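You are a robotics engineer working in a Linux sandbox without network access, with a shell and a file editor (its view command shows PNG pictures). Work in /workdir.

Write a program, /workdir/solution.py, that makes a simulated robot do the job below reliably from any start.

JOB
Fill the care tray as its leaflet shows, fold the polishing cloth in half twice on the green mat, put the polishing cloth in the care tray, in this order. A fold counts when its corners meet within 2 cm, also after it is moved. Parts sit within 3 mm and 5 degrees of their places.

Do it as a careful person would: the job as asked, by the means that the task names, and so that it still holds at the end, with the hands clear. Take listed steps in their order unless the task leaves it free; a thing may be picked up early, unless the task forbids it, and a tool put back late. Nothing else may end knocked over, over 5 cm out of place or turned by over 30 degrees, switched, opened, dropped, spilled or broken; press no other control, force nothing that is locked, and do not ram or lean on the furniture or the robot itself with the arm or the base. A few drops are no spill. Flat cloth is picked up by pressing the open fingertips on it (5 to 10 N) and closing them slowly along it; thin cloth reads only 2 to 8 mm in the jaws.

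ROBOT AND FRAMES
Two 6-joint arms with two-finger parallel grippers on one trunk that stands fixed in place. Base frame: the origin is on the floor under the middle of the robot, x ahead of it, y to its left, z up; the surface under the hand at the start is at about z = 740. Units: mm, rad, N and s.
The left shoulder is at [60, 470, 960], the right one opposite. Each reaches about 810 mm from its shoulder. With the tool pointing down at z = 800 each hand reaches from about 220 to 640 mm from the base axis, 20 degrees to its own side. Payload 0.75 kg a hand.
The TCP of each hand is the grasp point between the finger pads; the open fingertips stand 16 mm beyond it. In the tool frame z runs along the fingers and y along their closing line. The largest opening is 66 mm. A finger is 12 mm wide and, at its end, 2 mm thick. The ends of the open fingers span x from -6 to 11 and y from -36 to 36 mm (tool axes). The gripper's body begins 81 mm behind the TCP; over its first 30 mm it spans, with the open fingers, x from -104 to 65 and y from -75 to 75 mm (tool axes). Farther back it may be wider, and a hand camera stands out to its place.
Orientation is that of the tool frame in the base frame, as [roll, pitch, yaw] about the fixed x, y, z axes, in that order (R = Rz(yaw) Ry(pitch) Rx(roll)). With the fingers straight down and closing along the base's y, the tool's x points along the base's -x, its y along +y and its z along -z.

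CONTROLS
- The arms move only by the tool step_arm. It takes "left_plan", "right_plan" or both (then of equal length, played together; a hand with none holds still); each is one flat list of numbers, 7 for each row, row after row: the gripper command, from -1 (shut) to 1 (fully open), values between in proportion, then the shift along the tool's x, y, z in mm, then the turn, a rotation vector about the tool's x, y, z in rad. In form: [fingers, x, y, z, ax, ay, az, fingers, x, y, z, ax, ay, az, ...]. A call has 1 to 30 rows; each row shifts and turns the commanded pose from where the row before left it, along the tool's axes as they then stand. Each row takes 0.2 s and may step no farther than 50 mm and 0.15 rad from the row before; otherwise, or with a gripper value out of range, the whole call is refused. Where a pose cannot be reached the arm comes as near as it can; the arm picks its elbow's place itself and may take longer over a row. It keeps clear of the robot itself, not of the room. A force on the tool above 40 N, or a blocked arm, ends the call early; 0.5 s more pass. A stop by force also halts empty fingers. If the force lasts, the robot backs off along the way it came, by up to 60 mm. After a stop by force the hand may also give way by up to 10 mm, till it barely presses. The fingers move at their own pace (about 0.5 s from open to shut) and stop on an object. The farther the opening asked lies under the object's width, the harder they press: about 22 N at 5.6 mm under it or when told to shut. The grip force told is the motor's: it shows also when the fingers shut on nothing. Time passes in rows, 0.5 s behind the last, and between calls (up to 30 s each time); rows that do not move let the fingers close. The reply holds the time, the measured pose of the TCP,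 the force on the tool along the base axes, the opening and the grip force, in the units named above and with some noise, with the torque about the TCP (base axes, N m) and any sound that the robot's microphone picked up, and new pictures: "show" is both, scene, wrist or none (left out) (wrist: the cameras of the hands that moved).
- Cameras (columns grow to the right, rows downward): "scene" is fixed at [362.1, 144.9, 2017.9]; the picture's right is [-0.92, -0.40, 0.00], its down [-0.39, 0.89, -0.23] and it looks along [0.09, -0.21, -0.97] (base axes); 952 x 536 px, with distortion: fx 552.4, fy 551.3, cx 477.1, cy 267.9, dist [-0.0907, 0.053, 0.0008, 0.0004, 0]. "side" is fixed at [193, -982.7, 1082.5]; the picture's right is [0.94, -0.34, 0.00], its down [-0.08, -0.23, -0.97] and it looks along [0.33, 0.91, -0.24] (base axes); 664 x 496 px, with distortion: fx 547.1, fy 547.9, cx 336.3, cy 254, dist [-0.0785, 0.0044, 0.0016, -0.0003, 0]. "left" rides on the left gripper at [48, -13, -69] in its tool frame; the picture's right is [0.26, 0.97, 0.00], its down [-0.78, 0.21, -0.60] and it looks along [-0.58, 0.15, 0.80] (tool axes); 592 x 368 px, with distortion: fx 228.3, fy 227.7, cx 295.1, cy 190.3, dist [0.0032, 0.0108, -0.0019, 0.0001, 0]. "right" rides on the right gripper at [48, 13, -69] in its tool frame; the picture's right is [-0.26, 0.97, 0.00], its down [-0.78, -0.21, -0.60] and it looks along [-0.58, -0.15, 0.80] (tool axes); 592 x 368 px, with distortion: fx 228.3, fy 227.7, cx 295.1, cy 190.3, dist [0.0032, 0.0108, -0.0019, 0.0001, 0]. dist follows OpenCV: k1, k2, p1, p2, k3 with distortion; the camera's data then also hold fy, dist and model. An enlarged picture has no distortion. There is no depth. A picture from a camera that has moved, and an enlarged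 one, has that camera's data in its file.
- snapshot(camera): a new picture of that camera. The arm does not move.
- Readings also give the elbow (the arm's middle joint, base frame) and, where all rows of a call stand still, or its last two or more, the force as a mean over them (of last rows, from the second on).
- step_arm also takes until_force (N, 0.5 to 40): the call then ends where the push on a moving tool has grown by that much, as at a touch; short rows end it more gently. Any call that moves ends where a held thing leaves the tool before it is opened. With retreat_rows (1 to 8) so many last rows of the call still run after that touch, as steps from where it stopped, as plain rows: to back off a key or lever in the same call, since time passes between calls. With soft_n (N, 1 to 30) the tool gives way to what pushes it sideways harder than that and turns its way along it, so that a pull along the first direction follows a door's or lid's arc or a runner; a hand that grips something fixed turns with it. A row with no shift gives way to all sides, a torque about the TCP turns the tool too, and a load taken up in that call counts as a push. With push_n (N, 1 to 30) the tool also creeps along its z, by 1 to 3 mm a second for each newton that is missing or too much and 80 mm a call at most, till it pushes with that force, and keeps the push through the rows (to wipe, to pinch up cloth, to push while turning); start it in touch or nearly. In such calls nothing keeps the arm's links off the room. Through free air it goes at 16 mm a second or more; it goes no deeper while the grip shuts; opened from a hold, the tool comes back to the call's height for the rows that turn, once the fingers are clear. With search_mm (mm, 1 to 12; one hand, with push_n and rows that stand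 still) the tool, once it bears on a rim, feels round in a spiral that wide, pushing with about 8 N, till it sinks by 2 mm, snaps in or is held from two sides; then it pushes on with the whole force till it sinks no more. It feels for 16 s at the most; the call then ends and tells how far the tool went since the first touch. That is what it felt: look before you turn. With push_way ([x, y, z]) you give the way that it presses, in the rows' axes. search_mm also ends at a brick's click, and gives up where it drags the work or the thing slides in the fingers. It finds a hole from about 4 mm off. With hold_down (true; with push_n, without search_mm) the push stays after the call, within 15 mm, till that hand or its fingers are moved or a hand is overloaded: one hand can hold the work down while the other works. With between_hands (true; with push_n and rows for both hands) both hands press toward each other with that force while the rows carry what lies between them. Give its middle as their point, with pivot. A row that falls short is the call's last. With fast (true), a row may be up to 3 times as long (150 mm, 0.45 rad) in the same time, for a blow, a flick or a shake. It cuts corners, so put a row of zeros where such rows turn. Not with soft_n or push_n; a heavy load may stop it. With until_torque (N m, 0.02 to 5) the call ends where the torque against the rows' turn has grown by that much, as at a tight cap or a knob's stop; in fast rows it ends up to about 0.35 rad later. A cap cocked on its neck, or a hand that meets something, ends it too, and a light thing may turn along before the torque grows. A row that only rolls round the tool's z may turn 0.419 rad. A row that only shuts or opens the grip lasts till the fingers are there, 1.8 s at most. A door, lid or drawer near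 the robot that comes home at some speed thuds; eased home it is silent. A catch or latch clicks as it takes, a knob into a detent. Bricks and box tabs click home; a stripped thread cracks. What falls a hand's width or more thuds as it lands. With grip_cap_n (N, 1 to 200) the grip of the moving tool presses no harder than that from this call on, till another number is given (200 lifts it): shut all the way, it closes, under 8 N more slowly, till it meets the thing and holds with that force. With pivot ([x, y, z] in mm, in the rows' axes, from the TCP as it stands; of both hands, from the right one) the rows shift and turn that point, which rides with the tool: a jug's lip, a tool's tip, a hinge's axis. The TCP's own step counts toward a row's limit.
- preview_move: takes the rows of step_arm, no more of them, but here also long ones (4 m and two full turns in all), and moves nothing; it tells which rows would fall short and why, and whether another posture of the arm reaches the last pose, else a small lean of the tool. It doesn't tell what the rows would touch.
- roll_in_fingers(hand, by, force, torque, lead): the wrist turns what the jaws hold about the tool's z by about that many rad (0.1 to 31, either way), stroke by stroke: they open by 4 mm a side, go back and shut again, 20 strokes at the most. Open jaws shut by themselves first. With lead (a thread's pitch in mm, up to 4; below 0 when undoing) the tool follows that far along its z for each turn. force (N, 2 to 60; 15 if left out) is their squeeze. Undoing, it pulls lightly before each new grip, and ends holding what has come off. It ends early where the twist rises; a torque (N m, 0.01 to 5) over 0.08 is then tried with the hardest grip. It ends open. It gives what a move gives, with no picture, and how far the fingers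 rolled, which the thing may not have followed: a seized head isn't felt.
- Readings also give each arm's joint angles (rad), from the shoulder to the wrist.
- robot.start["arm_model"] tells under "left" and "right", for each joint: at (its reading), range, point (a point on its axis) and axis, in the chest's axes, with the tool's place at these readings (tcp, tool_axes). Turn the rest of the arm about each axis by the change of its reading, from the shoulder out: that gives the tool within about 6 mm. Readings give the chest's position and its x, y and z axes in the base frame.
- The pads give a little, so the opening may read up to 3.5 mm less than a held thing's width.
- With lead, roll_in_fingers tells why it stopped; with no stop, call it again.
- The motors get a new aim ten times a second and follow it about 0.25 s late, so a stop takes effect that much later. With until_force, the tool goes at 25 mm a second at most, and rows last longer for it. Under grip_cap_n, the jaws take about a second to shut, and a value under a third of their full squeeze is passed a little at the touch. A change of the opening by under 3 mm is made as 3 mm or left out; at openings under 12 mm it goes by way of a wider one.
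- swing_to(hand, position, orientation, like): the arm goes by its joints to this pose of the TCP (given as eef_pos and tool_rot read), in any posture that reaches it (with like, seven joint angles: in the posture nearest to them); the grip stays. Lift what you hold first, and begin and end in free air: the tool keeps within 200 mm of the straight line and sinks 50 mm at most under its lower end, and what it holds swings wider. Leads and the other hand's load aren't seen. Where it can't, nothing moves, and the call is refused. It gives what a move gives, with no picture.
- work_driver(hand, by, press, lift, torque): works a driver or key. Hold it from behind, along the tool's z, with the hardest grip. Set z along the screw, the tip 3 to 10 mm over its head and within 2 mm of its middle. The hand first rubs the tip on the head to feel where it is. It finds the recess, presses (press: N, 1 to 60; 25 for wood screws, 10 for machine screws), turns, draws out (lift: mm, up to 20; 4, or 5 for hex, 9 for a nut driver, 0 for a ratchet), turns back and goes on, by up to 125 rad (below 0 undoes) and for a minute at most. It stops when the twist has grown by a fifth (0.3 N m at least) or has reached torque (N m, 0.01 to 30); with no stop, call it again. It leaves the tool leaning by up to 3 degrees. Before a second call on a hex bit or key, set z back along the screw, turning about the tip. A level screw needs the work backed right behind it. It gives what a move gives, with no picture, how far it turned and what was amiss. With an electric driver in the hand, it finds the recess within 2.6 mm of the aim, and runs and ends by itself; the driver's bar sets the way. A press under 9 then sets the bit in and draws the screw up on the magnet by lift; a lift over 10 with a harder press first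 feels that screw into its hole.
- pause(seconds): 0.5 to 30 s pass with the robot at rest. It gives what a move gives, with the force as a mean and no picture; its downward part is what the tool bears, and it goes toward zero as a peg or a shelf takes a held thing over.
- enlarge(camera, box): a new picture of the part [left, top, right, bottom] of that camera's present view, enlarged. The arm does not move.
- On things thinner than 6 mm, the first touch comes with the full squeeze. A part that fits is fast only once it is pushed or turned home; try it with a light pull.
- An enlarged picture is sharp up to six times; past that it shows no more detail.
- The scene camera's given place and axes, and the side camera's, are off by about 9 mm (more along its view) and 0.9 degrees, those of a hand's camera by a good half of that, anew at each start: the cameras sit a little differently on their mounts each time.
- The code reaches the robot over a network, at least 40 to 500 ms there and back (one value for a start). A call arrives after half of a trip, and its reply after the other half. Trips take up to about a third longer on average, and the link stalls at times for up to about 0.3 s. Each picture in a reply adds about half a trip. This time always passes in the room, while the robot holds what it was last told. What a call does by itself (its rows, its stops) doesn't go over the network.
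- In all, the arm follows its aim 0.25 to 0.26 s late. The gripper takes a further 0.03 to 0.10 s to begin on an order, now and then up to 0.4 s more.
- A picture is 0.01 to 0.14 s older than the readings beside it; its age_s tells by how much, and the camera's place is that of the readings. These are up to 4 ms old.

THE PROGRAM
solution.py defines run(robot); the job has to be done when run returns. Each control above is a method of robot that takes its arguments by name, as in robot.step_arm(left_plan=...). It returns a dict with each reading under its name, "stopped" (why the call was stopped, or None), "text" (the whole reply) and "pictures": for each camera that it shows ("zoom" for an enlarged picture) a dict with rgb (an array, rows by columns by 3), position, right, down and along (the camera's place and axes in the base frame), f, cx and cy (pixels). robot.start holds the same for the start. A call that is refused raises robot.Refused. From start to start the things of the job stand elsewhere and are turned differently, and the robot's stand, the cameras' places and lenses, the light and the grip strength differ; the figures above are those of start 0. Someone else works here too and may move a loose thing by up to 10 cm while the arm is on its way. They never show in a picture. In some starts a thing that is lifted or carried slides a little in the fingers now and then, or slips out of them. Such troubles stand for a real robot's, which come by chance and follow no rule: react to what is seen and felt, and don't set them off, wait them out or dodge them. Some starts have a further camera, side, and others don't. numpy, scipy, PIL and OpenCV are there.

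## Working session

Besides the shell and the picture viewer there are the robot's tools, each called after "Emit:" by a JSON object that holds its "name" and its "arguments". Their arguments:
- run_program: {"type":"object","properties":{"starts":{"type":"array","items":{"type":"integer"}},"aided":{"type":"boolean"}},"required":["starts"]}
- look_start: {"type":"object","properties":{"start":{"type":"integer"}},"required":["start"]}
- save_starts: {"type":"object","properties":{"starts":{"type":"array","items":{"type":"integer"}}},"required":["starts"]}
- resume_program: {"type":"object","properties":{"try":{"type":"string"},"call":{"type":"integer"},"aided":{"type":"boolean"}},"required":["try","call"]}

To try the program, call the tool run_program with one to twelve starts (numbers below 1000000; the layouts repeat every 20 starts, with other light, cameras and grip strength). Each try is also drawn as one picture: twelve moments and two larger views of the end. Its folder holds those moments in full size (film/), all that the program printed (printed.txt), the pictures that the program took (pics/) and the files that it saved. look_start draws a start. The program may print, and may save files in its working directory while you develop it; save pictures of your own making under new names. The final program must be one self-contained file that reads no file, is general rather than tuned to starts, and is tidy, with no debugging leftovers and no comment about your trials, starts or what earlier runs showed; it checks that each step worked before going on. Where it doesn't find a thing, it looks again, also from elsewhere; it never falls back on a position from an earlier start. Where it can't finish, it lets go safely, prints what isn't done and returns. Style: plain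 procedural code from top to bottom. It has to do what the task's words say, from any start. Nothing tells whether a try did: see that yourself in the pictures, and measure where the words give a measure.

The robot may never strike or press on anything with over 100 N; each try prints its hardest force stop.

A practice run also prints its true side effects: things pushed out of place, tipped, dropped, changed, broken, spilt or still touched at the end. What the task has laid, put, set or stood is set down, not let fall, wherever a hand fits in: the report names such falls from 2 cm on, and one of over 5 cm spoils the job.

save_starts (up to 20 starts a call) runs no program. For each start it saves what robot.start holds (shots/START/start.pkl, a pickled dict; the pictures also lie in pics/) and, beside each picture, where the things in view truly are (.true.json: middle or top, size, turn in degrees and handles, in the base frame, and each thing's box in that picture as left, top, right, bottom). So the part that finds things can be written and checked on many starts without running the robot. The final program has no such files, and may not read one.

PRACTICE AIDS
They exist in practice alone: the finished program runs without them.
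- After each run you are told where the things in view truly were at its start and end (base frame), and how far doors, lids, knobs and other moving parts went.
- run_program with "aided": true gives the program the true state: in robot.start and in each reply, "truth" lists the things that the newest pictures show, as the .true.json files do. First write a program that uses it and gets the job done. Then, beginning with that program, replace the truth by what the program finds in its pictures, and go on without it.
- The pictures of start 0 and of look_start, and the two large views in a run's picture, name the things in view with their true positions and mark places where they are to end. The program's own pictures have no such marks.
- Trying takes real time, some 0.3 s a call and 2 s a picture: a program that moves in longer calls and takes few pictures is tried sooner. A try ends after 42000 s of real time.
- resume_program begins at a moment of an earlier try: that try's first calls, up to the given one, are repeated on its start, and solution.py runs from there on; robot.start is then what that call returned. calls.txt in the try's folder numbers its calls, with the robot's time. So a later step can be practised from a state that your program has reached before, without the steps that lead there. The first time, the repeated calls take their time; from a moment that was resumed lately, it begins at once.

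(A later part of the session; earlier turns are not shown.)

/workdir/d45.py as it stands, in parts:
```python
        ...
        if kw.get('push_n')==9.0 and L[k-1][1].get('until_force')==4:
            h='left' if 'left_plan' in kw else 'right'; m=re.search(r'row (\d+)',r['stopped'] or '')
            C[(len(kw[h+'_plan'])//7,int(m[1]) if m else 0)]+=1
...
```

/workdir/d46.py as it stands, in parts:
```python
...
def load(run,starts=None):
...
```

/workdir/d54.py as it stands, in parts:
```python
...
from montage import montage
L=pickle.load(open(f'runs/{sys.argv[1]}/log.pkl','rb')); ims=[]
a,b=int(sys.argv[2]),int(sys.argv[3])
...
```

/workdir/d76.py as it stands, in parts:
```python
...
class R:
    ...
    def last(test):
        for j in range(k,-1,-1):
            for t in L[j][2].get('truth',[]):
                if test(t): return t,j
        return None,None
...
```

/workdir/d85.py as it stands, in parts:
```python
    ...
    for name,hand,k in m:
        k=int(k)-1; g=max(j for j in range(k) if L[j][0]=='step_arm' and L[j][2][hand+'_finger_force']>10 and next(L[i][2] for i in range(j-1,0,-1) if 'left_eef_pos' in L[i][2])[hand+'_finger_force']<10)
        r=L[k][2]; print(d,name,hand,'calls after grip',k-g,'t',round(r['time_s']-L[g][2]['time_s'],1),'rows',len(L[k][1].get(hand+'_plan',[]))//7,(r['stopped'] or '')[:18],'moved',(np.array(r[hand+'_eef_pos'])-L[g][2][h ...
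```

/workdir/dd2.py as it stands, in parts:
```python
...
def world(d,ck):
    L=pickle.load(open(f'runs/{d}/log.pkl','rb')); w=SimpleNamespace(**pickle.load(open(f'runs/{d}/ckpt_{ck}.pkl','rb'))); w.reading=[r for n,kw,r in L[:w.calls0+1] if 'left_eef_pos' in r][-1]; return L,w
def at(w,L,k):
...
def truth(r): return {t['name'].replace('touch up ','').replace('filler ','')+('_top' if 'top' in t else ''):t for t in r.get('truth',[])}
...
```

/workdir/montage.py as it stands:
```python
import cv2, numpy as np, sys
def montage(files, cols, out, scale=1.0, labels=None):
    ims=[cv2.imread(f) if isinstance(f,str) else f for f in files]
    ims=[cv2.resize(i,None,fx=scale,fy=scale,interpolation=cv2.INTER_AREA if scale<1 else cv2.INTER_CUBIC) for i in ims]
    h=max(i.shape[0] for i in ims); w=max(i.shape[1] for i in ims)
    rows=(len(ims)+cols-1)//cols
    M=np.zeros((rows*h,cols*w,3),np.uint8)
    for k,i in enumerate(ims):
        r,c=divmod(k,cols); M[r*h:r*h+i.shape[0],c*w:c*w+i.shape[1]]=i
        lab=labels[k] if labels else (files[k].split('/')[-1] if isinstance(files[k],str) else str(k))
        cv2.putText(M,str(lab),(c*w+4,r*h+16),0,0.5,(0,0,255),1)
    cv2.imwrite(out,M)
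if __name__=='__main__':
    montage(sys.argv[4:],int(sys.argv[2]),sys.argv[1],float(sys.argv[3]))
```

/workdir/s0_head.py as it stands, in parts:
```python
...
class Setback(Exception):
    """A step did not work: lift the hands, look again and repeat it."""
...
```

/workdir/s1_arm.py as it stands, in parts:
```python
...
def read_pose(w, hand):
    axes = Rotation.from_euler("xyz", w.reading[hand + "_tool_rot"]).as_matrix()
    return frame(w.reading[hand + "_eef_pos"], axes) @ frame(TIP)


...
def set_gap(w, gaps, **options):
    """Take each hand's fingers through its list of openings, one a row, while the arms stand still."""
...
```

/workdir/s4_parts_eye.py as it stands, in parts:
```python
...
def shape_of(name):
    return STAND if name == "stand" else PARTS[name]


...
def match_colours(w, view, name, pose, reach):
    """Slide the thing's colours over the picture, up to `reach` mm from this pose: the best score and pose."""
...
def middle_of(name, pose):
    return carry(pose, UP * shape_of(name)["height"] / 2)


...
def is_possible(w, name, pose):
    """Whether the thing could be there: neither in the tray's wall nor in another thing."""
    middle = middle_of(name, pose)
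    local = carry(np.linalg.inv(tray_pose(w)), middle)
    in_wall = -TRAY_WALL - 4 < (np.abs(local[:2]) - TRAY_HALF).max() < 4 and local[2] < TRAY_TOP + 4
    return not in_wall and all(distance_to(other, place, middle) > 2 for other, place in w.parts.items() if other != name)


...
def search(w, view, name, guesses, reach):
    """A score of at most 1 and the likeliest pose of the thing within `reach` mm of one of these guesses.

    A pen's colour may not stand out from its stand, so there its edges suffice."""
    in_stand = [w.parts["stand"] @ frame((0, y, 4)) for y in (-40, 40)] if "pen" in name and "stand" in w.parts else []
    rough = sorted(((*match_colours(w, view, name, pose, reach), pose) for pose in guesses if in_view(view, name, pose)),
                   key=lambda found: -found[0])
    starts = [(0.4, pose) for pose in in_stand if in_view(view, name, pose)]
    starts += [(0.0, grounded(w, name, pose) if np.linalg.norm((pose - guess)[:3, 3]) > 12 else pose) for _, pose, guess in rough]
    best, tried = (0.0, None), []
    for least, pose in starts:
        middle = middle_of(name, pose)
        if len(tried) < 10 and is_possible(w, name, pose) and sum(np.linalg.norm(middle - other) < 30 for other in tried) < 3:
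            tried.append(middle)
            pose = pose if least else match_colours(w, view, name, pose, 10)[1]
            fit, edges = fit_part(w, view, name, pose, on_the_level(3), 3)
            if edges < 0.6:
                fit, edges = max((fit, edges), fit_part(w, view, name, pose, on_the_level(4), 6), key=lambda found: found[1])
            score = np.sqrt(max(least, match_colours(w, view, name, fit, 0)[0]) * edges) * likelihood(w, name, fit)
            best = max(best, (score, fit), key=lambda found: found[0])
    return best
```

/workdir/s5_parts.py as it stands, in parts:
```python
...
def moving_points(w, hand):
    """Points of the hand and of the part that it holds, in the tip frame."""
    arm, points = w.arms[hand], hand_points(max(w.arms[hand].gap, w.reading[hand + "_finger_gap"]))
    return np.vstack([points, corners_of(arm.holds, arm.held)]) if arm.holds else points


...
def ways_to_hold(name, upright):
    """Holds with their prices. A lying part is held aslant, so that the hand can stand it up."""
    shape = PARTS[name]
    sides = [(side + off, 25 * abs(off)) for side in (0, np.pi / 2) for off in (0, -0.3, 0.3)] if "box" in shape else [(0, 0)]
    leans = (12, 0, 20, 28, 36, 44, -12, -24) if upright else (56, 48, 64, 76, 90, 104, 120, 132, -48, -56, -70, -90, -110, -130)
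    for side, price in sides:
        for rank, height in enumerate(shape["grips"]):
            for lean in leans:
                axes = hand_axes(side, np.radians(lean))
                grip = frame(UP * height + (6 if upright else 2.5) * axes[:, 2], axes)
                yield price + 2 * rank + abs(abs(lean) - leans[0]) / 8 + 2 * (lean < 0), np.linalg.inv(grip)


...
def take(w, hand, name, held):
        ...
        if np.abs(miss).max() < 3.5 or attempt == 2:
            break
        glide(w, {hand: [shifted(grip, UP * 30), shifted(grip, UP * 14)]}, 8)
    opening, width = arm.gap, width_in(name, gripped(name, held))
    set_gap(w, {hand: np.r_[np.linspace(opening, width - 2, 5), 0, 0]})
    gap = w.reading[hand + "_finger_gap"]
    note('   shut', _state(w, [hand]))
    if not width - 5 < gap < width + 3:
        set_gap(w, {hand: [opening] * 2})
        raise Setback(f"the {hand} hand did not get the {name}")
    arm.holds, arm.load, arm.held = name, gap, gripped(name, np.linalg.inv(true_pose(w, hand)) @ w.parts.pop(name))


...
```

```bash
cd /workdir; python3 - <<'E'
def sub(f,a,b,c=1):
    s=open(f).read(); assert s.count(a)>=1,(f,a); open(f,'w').write(s.replace(a,b,c))
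f='s4_parts_eye.py'
sub(f,'''        middle = middle_of(name, pose)
        if len(tried) < 10 and is_possible(w, name, pose) and sum(np.linalg.norm(middle - other) < 30 for other in tried) < 3:
            tried.append(middle)
''','''        is_new = all(np.abs((pose - other)[:3] * [20 * ("box" in shape_of(name)), 0, 30, 1]).max() > 4 for other in tried)
        if len(tried) < 32 and is_new and is_possible(w, name, pose):
            tried.append(pose)
''')
sub(f,'''np.sqrt(max(least, match_colours(w, view, name, fit, 0)[0]) * edges)''','''np.cbrt(max(least, match_colours(w, view, name, fit, 0)[0]) * edges ** 2)''')
f='s5_parts.py'
sub(f,'''    for side, price in sides:
        for rank, height in enumerate(shape["grips"]):
''','''    heights = shape["grips"] if upright else (*shape["grips"], 19)
    for side, price in sides:
        for rank, height in enumerate(heights):
''')
E
cat d82.py; python3 d88.py 460 465 481 482 488 > v/o1.txt 2>&1 & python3 d88.py 483 487 493 > v/o2.txt 2>&1; wait; cat v/o1.txt v/o2.txt | awk '($8<15 || $11<15 || $10>0.42) && $10<0.7' | cut -c1-100; cat d83.py
```

```text
# first sighting of all parts in the recorded runs, with the present sources
import dd2
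from dd2 import *
from multiprocessing import Pool
def one(d):
    d=d.split('/')[-1]
    try: L,w=world(d,'step1')
    except Exception as e: return d,None
    k=next(k for k in range(w.calls0+2,w.calls0+9) if L[k][0]=='enlarge' and k>w.calls0+1); 
    T={}
    for j in range(k+1): T.update(truth(L[j][2]))
    out={}; zone=spots_around(w,carry(mat_pose(w),(40,330,0)),(220,165),110)
    at(w,L,k); view=look_at_spots(w,'scene',zone,50)
    for name in ['stand']+list(reversed(PARTS)):
        sc,p=search(w,view,name,guesses_at(w,name,[] if 'pen' in name else zone,(standing,)),70)
        e=0 if name=='stand' or p is None else np.linalg.norm(middle_of(name,p)-carry(mat_pose(w),np.array(T[name]['centre'])-[*T['green mat_top']['top'][:2],740]))
        out[name]=(round(float(sc),2),round(float(e)))
        if sc>0.36: w.parts[name]=p
    return d,out
with Pool(2) as p: R=p.map(one,sorted(glob.glob('runs/09[678]_*')+glob.glob('runs/104_*')))
for n in ['stand']+list(PARTS):
    r=sorted((o[n],d) for d,o in R if o); print(n,' '.join(f'{s}' + (f'({e}mm {d})' if e>9 or s<0.5 else '') for (s,e),d in r))
460 2 200 white pen   old 0.41   93 new 0.62    2 L 2.8s
460 2 201 white pen   old 0.31   57 new 0.60    2 L 2.8s
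460 2 202 white pen   old 0.47  215 new 0.60    2 L 2.8s
460 2 203 white pen   old 0.41   93 new 0.56    3 L 2.8s
460 2 204 white pen   old 0.42  301 new 0.46   28 L 2.7s
481 1 64 polish tin  old 0.70    0 new 0.58    0 S 3.8s
481 2 76 polish tin  old 0.70    0 new 0.67    0 S 3.9s
481 3 130 wax brush   old 0.62    2 new 0.63    2 S 4.1s
481 3 132 wax brush   old 0.62    2 new 0.65    2 S 4.1s
481 5 345 white stick old 0.63    2 new 0.60    2 S 3.5s
482 5 213 beech pen   old 0.68    1 new 0.67    1 L 3.5s
482 6 255 white pen   old 0.74    2 new 0.64    2 L 3.5s
488 2 146 oil bottle  old 0.65    2 new 0.67    2 S 3.8s
483 3 188 beech pen   old 0.42   62 new 0.49   57 L 2.5s
483 3 189 beech pen   old 0.54   46 new 0.59    1 L 2.5s
483 3 190 beech pen   old 0.48   46 new 0.48   57 L 2.6s
483 3 191 beech pen   old 0.32  448 new 0.44   57 S 2.4s
483 3 192 beech pen   old 0.24  407 new 0.43   57 S 2.6s
483 4 218 beech pen   old 0.43   61 new 0.48   57 L 2.7s
483 7 303 beech pen   old 0.37   52 new 0.49   57 L 2.7s
487 1 65 polish tin  old 0.43  209 new 0.49    1 L 3.1s
487 1 68 polish tin  old 0.35   10 new 0.46    1 L 3.0s
487 4 159 polish tin  old 0.27  181 new 0.28    1 L 3.2s
# planner coverage for fallen parts
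import dd2
from dd2 import *
from multiprocessing import Pool
dd2.note=lambda *a:None
RUNS=['104_start461','104_start462','104_start463','104_start464','104_start468','104_start473','098_start420','098_start425','096_start400']
def case(seed):
    rng=np.random.default_rng(seed); d=RUNS[seed%len(RUNS)]; i=int(rng.integers(7)); name=list(PARTS)[i]
    w=SimpleNamespace(**pickle.load(open(f'runs/{d}/ckpt_step{max(i+1,2)}.pkl','rb')))
    if i==0: w.seated=[]; w.parts[name]=frame(carry(mat_pose(w),(-100,300,0)))
    spot=carry(mat_pose(w),(-100,-w.state[1]*0.9,3.6)); a,b=(w.parts[name][:3,3],spot) if rng.random()<0.5 else (spot,hole_pose(w,name)[:3,3])
    for _ in range(200):
        p=a+(b-a)*rng.random()+np.r_[rng.normal(0,30,2),0]; g=ground_under(w,p); c=lying(name,g)+(standing(name,g)*6 if name=='polish tin' else [])
        pose=c[rng.integers(len(c))]; pts=corners_of(name,pose); pts=np.vstack([pts,(pts+middle_of(name,pose))/2,middle_of(name,pose)])
        if room_around(w,pts+UP*0.5,name)>0 and carry(np.linalg.inv(mat_pose(w)),g)[0]>-195: break
    w.parts[name]=pose; return d,w,name,spot
def one(seed):
    d,w,name,spot=case(seed); pose=w.parts[name]; how=None
    for laying in (False,True):
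        goals={h:lying_places(w,h,name,spot) if laying else standing_places(name,spot) for h in HANDS}
        pr=min(choose_hold(w,h,name,goals[h])[0] for h in HANDS)
        if np.isfinite(pr): how=('lay' if pr<40 else 'move') if laying else 'stand'; break
    m=middle_of(name,pose); t=carry(np.linalg.inv(tray_pose(w)),m)
    zone='tray' if (np.abs(t[:2])<TRAY_HALF).all() else 'mat' if (np.abs(carry(np.linalg.inv(mat_pose(w)),m)[:2])<MAT_HALF).all() else 'bench'
    return seed,d,name,zone,how,m.round(),t[:2].round(),pose[:3,2].round(1)
if __name__=='__main__':
  with Pool(2) as p: R=p.map(one,range(int(sys.argv[1])))
  from collections import Counter
  print(sorted(Counter((r[3],str(r[4])) for r in R).items()))
  for r in R:
    if r[4] is None: print(*r)
```

```bash
cd /workdir; python3 - <<'E'
def sub(f,a,b,c=1):
    s=open(f).read(); assert s.count(a)>=1,(f,a); open(f,'w').write(s.replace(a,b,c))
f='s4_parts_eye.py'
sub(f,'''        is_new = all(np.abs((pose - other)[:3] * [20 * ("box" in shape_of(name)), 0, 30, 1]).max() > 4 for other in tried)
        if len(tried) < 32 and is_new and is_possible(w, name, pose):
''','''        near = [other for other in tried if np.linalg.norm(middle_of(name, other) - middle_of(name, pose)) < 30]
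        is_new = all(np.abs((pose - other)[:3] * [20 * ("box" in shape_of(name)), 0, 30, 1]).max() > 4 for other in near)
        if is_new and len(near) < 16 and len(tried) < 40 and is_possible(w, name, pose):
''')
E
time python3 d82.py 2>&1 | cut -c1-330;  python3 d88.py 487 > v/o1.txt 2>&1 & python3 d88.py 483  > v/o2.txt 2>&1; wait; cat v/o1.txt v/o2.txt | awk '($8<15 || $11<15 || $10>0.42) && $10<0.7' | cut -c1-100
```

```text
stand 0.0(0mm 098_start425) 0.61 0.63 0.65 0.68 0.69 0.7 0.71 0.71 0.72 0.72 0.73 0.73 0.74 0.75 0.75 0.75 0.75 0.76 0.76 0.76 0.77 0.77 0.77 0.77 0.77 0.77 0.78 0.78 0.78 0.78 0.78 0.79 0.79 0.79 0.8 0.81 0.84
polish tin 0.0(0mm 098_start425) 0.6 0.6 0.64 0.65 0.66 0.69 0.69 0.71 0.72 0.72 0.72 0.73 0.73 0.74 0.74 0.74 0.75 0.75 0.76 0.77 0.77 0.77 0.78 0.78 0.78 0.79 0.79 0.8 0.8 0.8 0.8 0.8 0.81 0.82 0.83 0.85 0.94
wax brush 0.0(0mm 098_start425) 0.63 0.67 0.7 0.71 0.72 0.72 0.73 0.73 0.75 0.75 0.76 0.76 0.76 0.76 0.76 0.77 0.77 0.77 0.77 0.78 0.78 0.78 0.78 0.78 0.79 0.79 0.8 0.8 0.8 0.8 0.8 0.82 0.83 0.83 0.84 0.84 0.86
oil bottle 0.0(0mm 098_start425) 0.65 0.69 0.7 0.7 0.71 0.71 0.72 0.73 0.73 0.74 0.74 0.74 0.74 0.75 0.75 0.76 0.76 0.76 0.77 0.77 0.77 0.8 0.82 0.82 0.82 0.82 0.83 0.83 0.83 0.83 0.84 0.85 0.85 0.85 0.85 0.92 0.92
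beech pen 0.0(0mm 098_start425) 0.5 0.53 0.53 0.55 0.56 0.58 0.59 0.59 0.59 0.59 0.6 0.61 0.63 0.64 0.64 0.66 0.66 0.67 0.67 0.68 0.68 0.69 0.69 0.7 0.7 0.71 0.71 0.71 0.72 0.73 0.73 0.75 0.77 0.78 0.78 0.79 0.81
white pen 0.0(0mm 098_start425) 0.66 0.74 0.76 0.76 0.77 0.78 0.78 0.79 0.79 0.79 0.79 0.8 0.8 0.81 0.82 0.82 0.82 0.82 0.83 0.83 0.83 0.83 0.83 0.84 0.84 0.84 0.84 0.85 0.85 0.85 0.85 0.86 0.86 0.86 0.9 0.9 0.91
beech stick 0.0(0mm 098_start425) 0.58 0.68 0.73 0.74 0.75 0.79 0.79 0.79 0.8 0.82 0.83 0.84 0.84 0.84 0.85 0.86 0.86 0.86 0.86 0.86 0.86 0.87 0.87 0.87 0.88 0.88 0.89 0.89 0.89 0.89 0.89 0.89 0.91 0.91 0.91 0.94 0.95
white stick 0.0(0mm 098_start425) 0.75 0.75 0.79 0.8 0.8 0.8 0.81 0.82 0.83 0.83 0.83 0.83 0.83 0.84 0.84 0.84 0.85 0.85 0.85 0.86 0.86 0.86 0.86 0.88 0.88 0.88 0.88 0.88 0.9 0.9 0.9 0.91 0.91 0.91 0.93 0.94 0.97
487 1 65 polish tin  old 0.43  209 new 0.49    1 L 3.8s
487 1 68 polish tin  old 0.35   10 new 0.46    1 L 3.6s
487 4 159 polish tin  old 0.27  181 new 0.28    1 L 3.6s
483 3 188 beech pen   old 0.42   62 new 0.49   57 L 3.0s
483 3 189 beech pen   old 0.54   46 new 0.59    1 L 3.0s
483 3 190 beech pen   old 0.48   46 new 0.48   57 L 3.1s
483 3 191 beech pen   old 0.32  448 new 0.44   57 S 2.8s
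483 3 192 beech pen   old 0.24  407 new 0.43   57 S 2.9s
483 4 218 beech pen   old 0.43   61 new 0.48   57 L 3.1s
483 7 303 beech pen   old 0.37   52 new 0.49   57 L 2.9s
real	2m59.637s
user	5m34.729s
sys	0m4.109s
```

```bash
cd /workdir; cat > d92.py <<'E'
from dd2 import *
L=pickle.load(open(f'runs/{sys.argv[1]}/log.pkl','rb')); name=sys.argv[2]; last=None
for k,(n,kw,r) in enumerate(L):
    t=truth(r).get(name)
    if t and (last is None or np.abs(np.subtract(t['centre'],last[1]['centre'])).max()>1 or abs(t['yaw']-last[1]['yaw'])>2):
        print(last and last[0],k,t['centre'],t['yaw'],t.get('tilt'))
        if last and len(sys.argv)>3:
            for j in range(last[0],k+1):
                rr=L[j][2]
                if L[j][0]=='step_arm':
                    h='left' if 'left_plan' in L[j][1] else 'right'; print('   ',j,h,np.round(rr[h+'_eef_pos']),np.round(rr[h+'_tool_rot'],2),rr[h+'_force'],rr[h+'_finger_gap'],rr['stopped'])
    if t: last=(k,t)
E
python3 d92.py 105_start487 'white stick' v | cut -c1-160; grep -nE "moved|shut|miss|SETBACK" runs/105_start487/notes.txt | head -30 | cut -c1-150; echo; grep -nE "moved|shut|miss|SETBACK|DROP" runs/105_start493/notes.txt | grep -A22 "DROP beech stick" | cut -c1-170
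```

```text
None 0 [296.0, 229.0, 770.0] 102.0 2
58 59 [293.0, 233.0, 770.0] 88.0 0
    58 left [304. 355. 779.] [ 3.07  0.22 -3.04] [0.3, -0.2, 1.1] 49.9 None
    59 left [321. 112. 856.] [3.06 0.17 2.39] [-1.6, 3.0, 0.2] 0.0 None
11:polish tin left moved [ 1.2  -0.   -0.18] 0.75 lean 12.0 yaw 8.0 spare 368 room 48.7
12:   miss [1.78 0.45 0.31]
13:   shut l: p[306.1 352.7 762.9] F[ 0.3 -0.2  1.1] gap 49.9 33.2
15:SETBACK the polish tin slipped out of the left hand 60
38:polish tin left moved [ 8.36  2.99 -0.56] 0.2 lean 20.0 yaw -180.0 spare 280 room 3.2
39:SETBACK the polish tin is not where it was 92
62:polish tin right moved [-7.1   3.56 -0.79] 0.12 lean 26.0 yaw -1.0 spare 137 room 6.0
63:SETBACK the polish tin is not where it was 124
86:polish tin left moved [-0.09  0.73 -0.86] 0.34 lean 12.0 yaw -2.0 spare 257 room 9.9
87:SETBACK the polish tin is not where it was 155
110:polish tin right moved [ 1.74 -6.05 -0.75] 0.25 lean 30.0 yaw -269.0 spare 44 room 23.0
111:SETBACK the polish tin is not where it was 186
134:polish tin left moved [2.21 6.06 3.24] 0.12 lean 34.0 yaw -0.0 spare 104 room 42.0
135:SETBACK the polish tin is not where it was 217
158:polish tin right moved [ 7.51 -0.1   0.04] 0.1 lean 34.0 yaw -2.0 spare 46 room 67.0
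159:SETBACK the polish tin is not where it was 248
182:polish tin right moved [10.54  2.66  0.6 ] 0.12 lean 34.0 yaw -83.0 spare 27 room 23.0
183:SETBACK the polish tin is not where it was 279

139:DROP beech stick left row 8 [413. 122. 767.] 232
140:SETBACK the beech stick slipped out of the left hand 233
145:beech stick left moved [-0.08  0.56  1.75] 0.82 lean 34.0 yaw 37.0 spare 134 room 12.4
146:   miss [-1.43  0.11 -0.49]
147:   shut l: p[387.  189.4 745.7] F[-2.   1.6  0.9] gap 23.0 32.5
149:SETBACK the beech stick slipped out of the left hand 245
153:beech stick left moved [-5.31 -1.32  0.09] 0.55 lean 12.0 yaw -89.0 spare 195 room 101.4
154:   miss [ 0.71 -0.44  0.53]
155:   shut l: p[355.8 147.3 772.1] F[ 1.6 -1.4  1.4] gap 0.0 25.9
156:SETBACK the left hand did not get the beech stick 256
160:beech stick left moved [-5.29 -1.28 -0.08] 0.59 lean 12.0 yaw -89.0 spare 199 room 102.7
161:   miss [0.62 0.47 0.64]
162:   shut l: p[354.9 147.  772.2] F[-0.6 -0.5  0.3] gap 0.0 25.5
163:SETBACK the left hand did not get the beech stick 267
167:beech stick left moved [-4.91  0.01  0.07] 0.55 lean 13.0 yaw -87.0 spare 201 room 105.6
168:   miss [-0.33 -0.76  0.05]
169:   shut l: p[350.9 138.  773. ] F[ 0.8 -0.5  1.3] gap 0.0 25.8
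170:SETBACK the left hand did not get the beech stick 278
175:beech stick left moved [0.37 1.85 0.11] 0.81 lean 34.0 yaw 7.0 spare 61 room 19.5
176:   miss [ 0.31 -0.2   0.97]
177:   shut l: p[392.1 152.9 747. ] F[-3.1  1.9  2.8] gap 22.9 32.7
181:beech stick right moved [ 0.01  1.55 -0.61] 1.0 lean 20.0 yaw -30.0 spare 20 room 112.4
182:   miss [-1.21 -0.3   1.97]
```

```bash
cd /workdir; python3 - <<'E'
def sub(f,a,b,c=1):
    s=open(f).read(); assert s.count(a)>=1,(f,a); open(f,'w').write(s.replace(a,b,c))
sub('s5_parts.py','''        set_gap(w, {hand: [opening] * 2})
        raise Setback(f"the {hand} hand did not get the {name}")''','''        set_gap(w, {hand: [opening] * 2})
        w.misses.append((name, middle_of(name, pose)))
        raise Setback(f"the {hand} hand did not get the {name}")''')
E
ls -d runs/08[1-9]_* runs/09[0-8]_* runs/10[34]_* | wc -l; cat runs/08[1-9]_*/printed.txt runs/09[0-8]_*/printed.txt runs/10[34]_*/printed.txt | grep -E "Trying|Stopped|could not" | sed -E 's/(polish tin|wax brush|oil bottle|beech pen|white pen|beech stick|white stick)/PART/; s/left|right/H/; s/Not done.*//; s/[0-9.]+//g' | cut -c1-100 | sort | uniq -c | sort -rn; grep -l "cloth slipped" runs/*/printed.txt runs/*/notes.txt
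```

```text
97
     13 Trying again: the PART slipped out of the H hand
     11 Trying again: the PART is not where it was
      7 Trying again: a pose was out of reach
      6 Trying again: the H hand did not get the cloth
      4 Trying again: the PART did not go into its hole
      4 Stopped: the PART was not found 
      3 Trying again: the PART had to be turned round
      3 Trying again: the H hand may hold only the upper layer
      2 Trying again: the PART seems to be out of reach
      2 Stopped: the PART is out of reach 
      1 Trying again: the cloth was not found
      1 Trying again: the PART had come out of its hole
      1 Trying again: the PART does not sit in its hole
      1 Stopped: the cloth is out of reach 
      1 Stopped: a step failed  times 
runs/037_start12/printed.txt
runs/045_start12/printed.txt
runs/073_start12/printed.txt
```

```bash
cd /workdir; python3 final.py /tmp/clean.py; awk '{l=length($0); if(l>120)a++; if(l>125)b++; if(l>130)c++; if(l>140)d++} END{print a,b,c,d}' /tmp/clean.py; python3 -c "import black" 2>&1; python3 -c "import yapf" 2>&1;  awk 'length($0)>130{print NR": "$0}' /tmp/clean.py
```

```text
unused top: []
2016 lines; longest 172
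68 41 16 5
Traceback (most recent call last):
  File "<string>", line 1, in <module>
    import black
ModuleNotFoundError: No module named 'black'
Traceback (most recent call last):
  File "<string>", line 1, in <module>
    import yapf
ModuleNotFoundError: No module named 'yapf'
44: FIRST_FOLD = [(10, 155, 0, 0), (0, 125, 10, 0), (-60, 75, 26, 0), (-110, 30, 32, 0), (-145, 12, 32, 0), (-145, 12, 32, 4), (-150, 130, 0, -10)]
1006:     return [frame(spot + UP * rise, turn(UP * yaw) @ turn([0, -np.pi / 2, 0]) @ turn(UP * roll)) @ frame(UP * -shape["height"] / 2)
1215:     return look(w, camera, np.vstack([np.add(spots, (x, y, z)) for x in (-margin, margin) for y in (-margin, margin) for z in (0, 90)]))
1283:     prices += np.where(cloth, 250 * ("pen" in name) + 8 * np.maximum(0, radius + 18 - covered), 12 * np.maximum(0, radius + 12 - bare))
1413:     view = look(w, "right", np.vstack([ring(mouth, 50, 8)[:, 0], carry(foot_of(w, "right"), UP * [[0], [PARTS[name]["height"] + 4]])]))
1646:     way = [nudged(a, difference(b, a) * share) for a, b in zip(poses, poses[1:]) for share in np.linspace(0, 1, 2 + int(np.linalg.norm(difference(b, a)[:3]) / 15))]
1729:     play(w, {hand: track + track[-1:] * 2 * shut}, {hand: [step[0] for step in steps] + [0, 0] * shut}, **pressing(w, hand, force))
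1753:     steps = [(gap, thick + np.interp(gap, (14.6, 18, 25), (2.5, 0.9 + slack, slack)), lack + np.clip(1.5 * k - 3, 0, {2: 0.5, 4: 3}[layers])) for k, gap in enumerate(gaps)]
1775:             glide(w, {hand: w.arms[hand].trail[:0:-1][:count - 1] + [shifted(w.arms[hand].trail[0], UP * 5)] for hand in holders}, 12)
1800:     grips = {hand: frame(middles[hand] - side * PINCH_INSET * across, hand_axes(bearing(-side * across))) for hand, side in SIDE.items()}
1805:         later = second_way(w, middle + leftward * 144, -leftward, 288)[0] + 2 * np.degrees(stowing_way(w, middle - leftward * 144, leftward, 0, SCOOP_OPENING)[0])
1837:     """The best way to fold this edge of the strip over: its price, hand, lean, tilt, and how far the strip is first pulled back."""
1839:             for hand, tilts, pulls in (("left", range(0, 37, 6), (0, 30, 60, 90)), ("right", (-12, 0, 12), (0,))) for tilt in tilts for pull in pulls]
1845:         if (within_reach(w, "right", frame(goal, hand_axes(0.0))) or not pull) and (not pull or room_around(w, swept) > 10) and can_follow(
1907:         w.overhang = np.clip((w.lower_edge - on_outline(points, w.lower_edge, w.leftward)) @ w.leftward, -3, 30) if unmoved else 0.0
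1934:             tray_pose(w) @ frame((BAY_MIDDLE[0] + aside, y, TRAY_FLOOR + z), hand_axes(0, lean, np.radians(tilt))) for y, z, tilt in steps]
```

```bash
cd /workdir; mkdir -p bak106; cp s?_*.py bak106/; cp /tmp/clean.py bak106/clean.py; awk 'length($0)>120 && length($0)<=130{print NR": "$0}' /tmp/clean.py | cut -c1-70
```

```text
24: HAND_BODY = [((-30, 30), (-75, 75), (-97, -108)), ((38, 66), (-32,
314:         plans = {hand: plan_rows(w, hand, [tracks[hand][k] for k 
348:     tracks = {hand: [nudged(paths[hand][k], steps[hand][k] * (s -
377:         focal=np.array([picture["f"], picture.get("fy", picture["
407:     share = (local[local[:, 2] >= 5, 2] - 5)[:, None] / (local[lo
416:     levels = [(0, -5, 5, 0, 2), (-43, -22, 15, 4.5, 23), (-52, -2
476:     return np.vstack([straight(a, b, np.cross(UP, unit(b - a)), c
590:     """Refine the unknowns on a picture that is sharp to `blur` p
608:                     row[:, ARM[view.name]] = -twist_slopes(slopes
667:     arm_spread = np.r_[np.radians([1.2, 1.0, 1.0, 2.0, 2.0, 2.0, 
722:                      (np.abs(red - blue - 0.1) < 0.16) & (green >
779:                 (-190, 260, 170, 25, -5, -10), (-60, 300, 160, 12
834:         return [(shape["colour"], np.array([(i * x, j * y, k * z)
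861:                 lines.append(straight(UP * low + lower * outward,
876:     sunk = (np.abs(in_tray[:, :2]) < TRAY_HALF).all(1) & (in_tray
1023:     return not in_wall and all(distance_to(other, place, middle)
1032:     """How much a sighting there counts: less far from the work,
1046:     rough = sorted(((*match_colours(w, view, name, pose, reach),
1049:     starts += [(0.0, grounded(w, name, pose) if np.linalg.norm((
1053:         is_new = all(np.abs((pose - other)[:3] * [20 * ("box" in
1059:                 fit, edges = max((fit, edges), fit_part(w, view,
1069:     shares = [np.linspace(0, 1, 2 + int(np.linalg.norm(np.diff(c
1070:     return np.einsum("ia,jb,kc,abcd->ijkd", *[np.c_[1 - share, s
1141:     return [(8 * ("box" in PARTS[name]) * abs(wrap(yaw - np.pi /
1146:     angles = [(abs(wrap(bearing(pose[:3, 2]) - bearing(w.arms[ha
1147:     return [(4 * angle + 40 * (angle > 0.7), pose @ frame(0, tur
1169:     sides = [(side + off, 25 * abs(off)) for side in (0, np.pi /
1170:     leans = (12, 0, 20, 28, 36, 44, -12, -24) if upright else (5
1186:             spare = min(reach_to_spare(w, hand, near) for near i
1256:     names = [name for name in reversed(PARTS) if name not in w.s
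1281:     prices = np.max([np.linalg.norm(grid - arm.shoulder, axis=2)
1309:     """The fit from the first guess, unless it is poor and anoth
1335:     view, guesses = look_at_part(w, hand, name, pose), [pose] + 
1338:         pose, edges = best_fit(w, view, name, [shifted(guesses[0
1361:     """See how the part sits in the fingers. It may have slid, r
1388:     """Set the held part down in one of these poses. The hand go
1393:         place = shifted(place, places[0][1][:3, 3] - place[:3, 3
1510:     if name in w.parts and w.parts[name][2, 2] > 0.9 and np.lina
1531:     """Make sure that all parts still sit in their holes: from a
1559:     """The corners of the cloth within this part of the bench (n
1560:     points = cloth_points(w, look(w, "scene", ground_grid(middle
1581:     width, depth = (np.linalg.norm(corners[[0, 2]] - corners[oth
1596:     yellow = grid[ndimage.binary_opening(is_cloth(w, look(w, "sc
1617:     return frame(far * (near @ far).max() + inward * (near @ inw
1630:     hems = np.isin(labels, [label for label, (rows, _) in enumer
1679:     """Ease the push, so that the fingers can slide, and shut th
1728:     track = [rocked(np.r_[inner[:2], floor + climb] + inward * a
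1735:     return rocked(edge + inward * (SCOOP_DEPTHS[layers] + 3.5) +
1789:         poses = [grip @ frame(0, turn([0, -np.radians(first), 0]
1832:     return [frame(goal - back * inward + UP * z, hand_axes(beari
1854:     edge, goal = on_outline(points, corners[[0, 3]].mean(0), inw
1933:             frame(edge + along * inward + UP * z, hand_axes(yaw,
```

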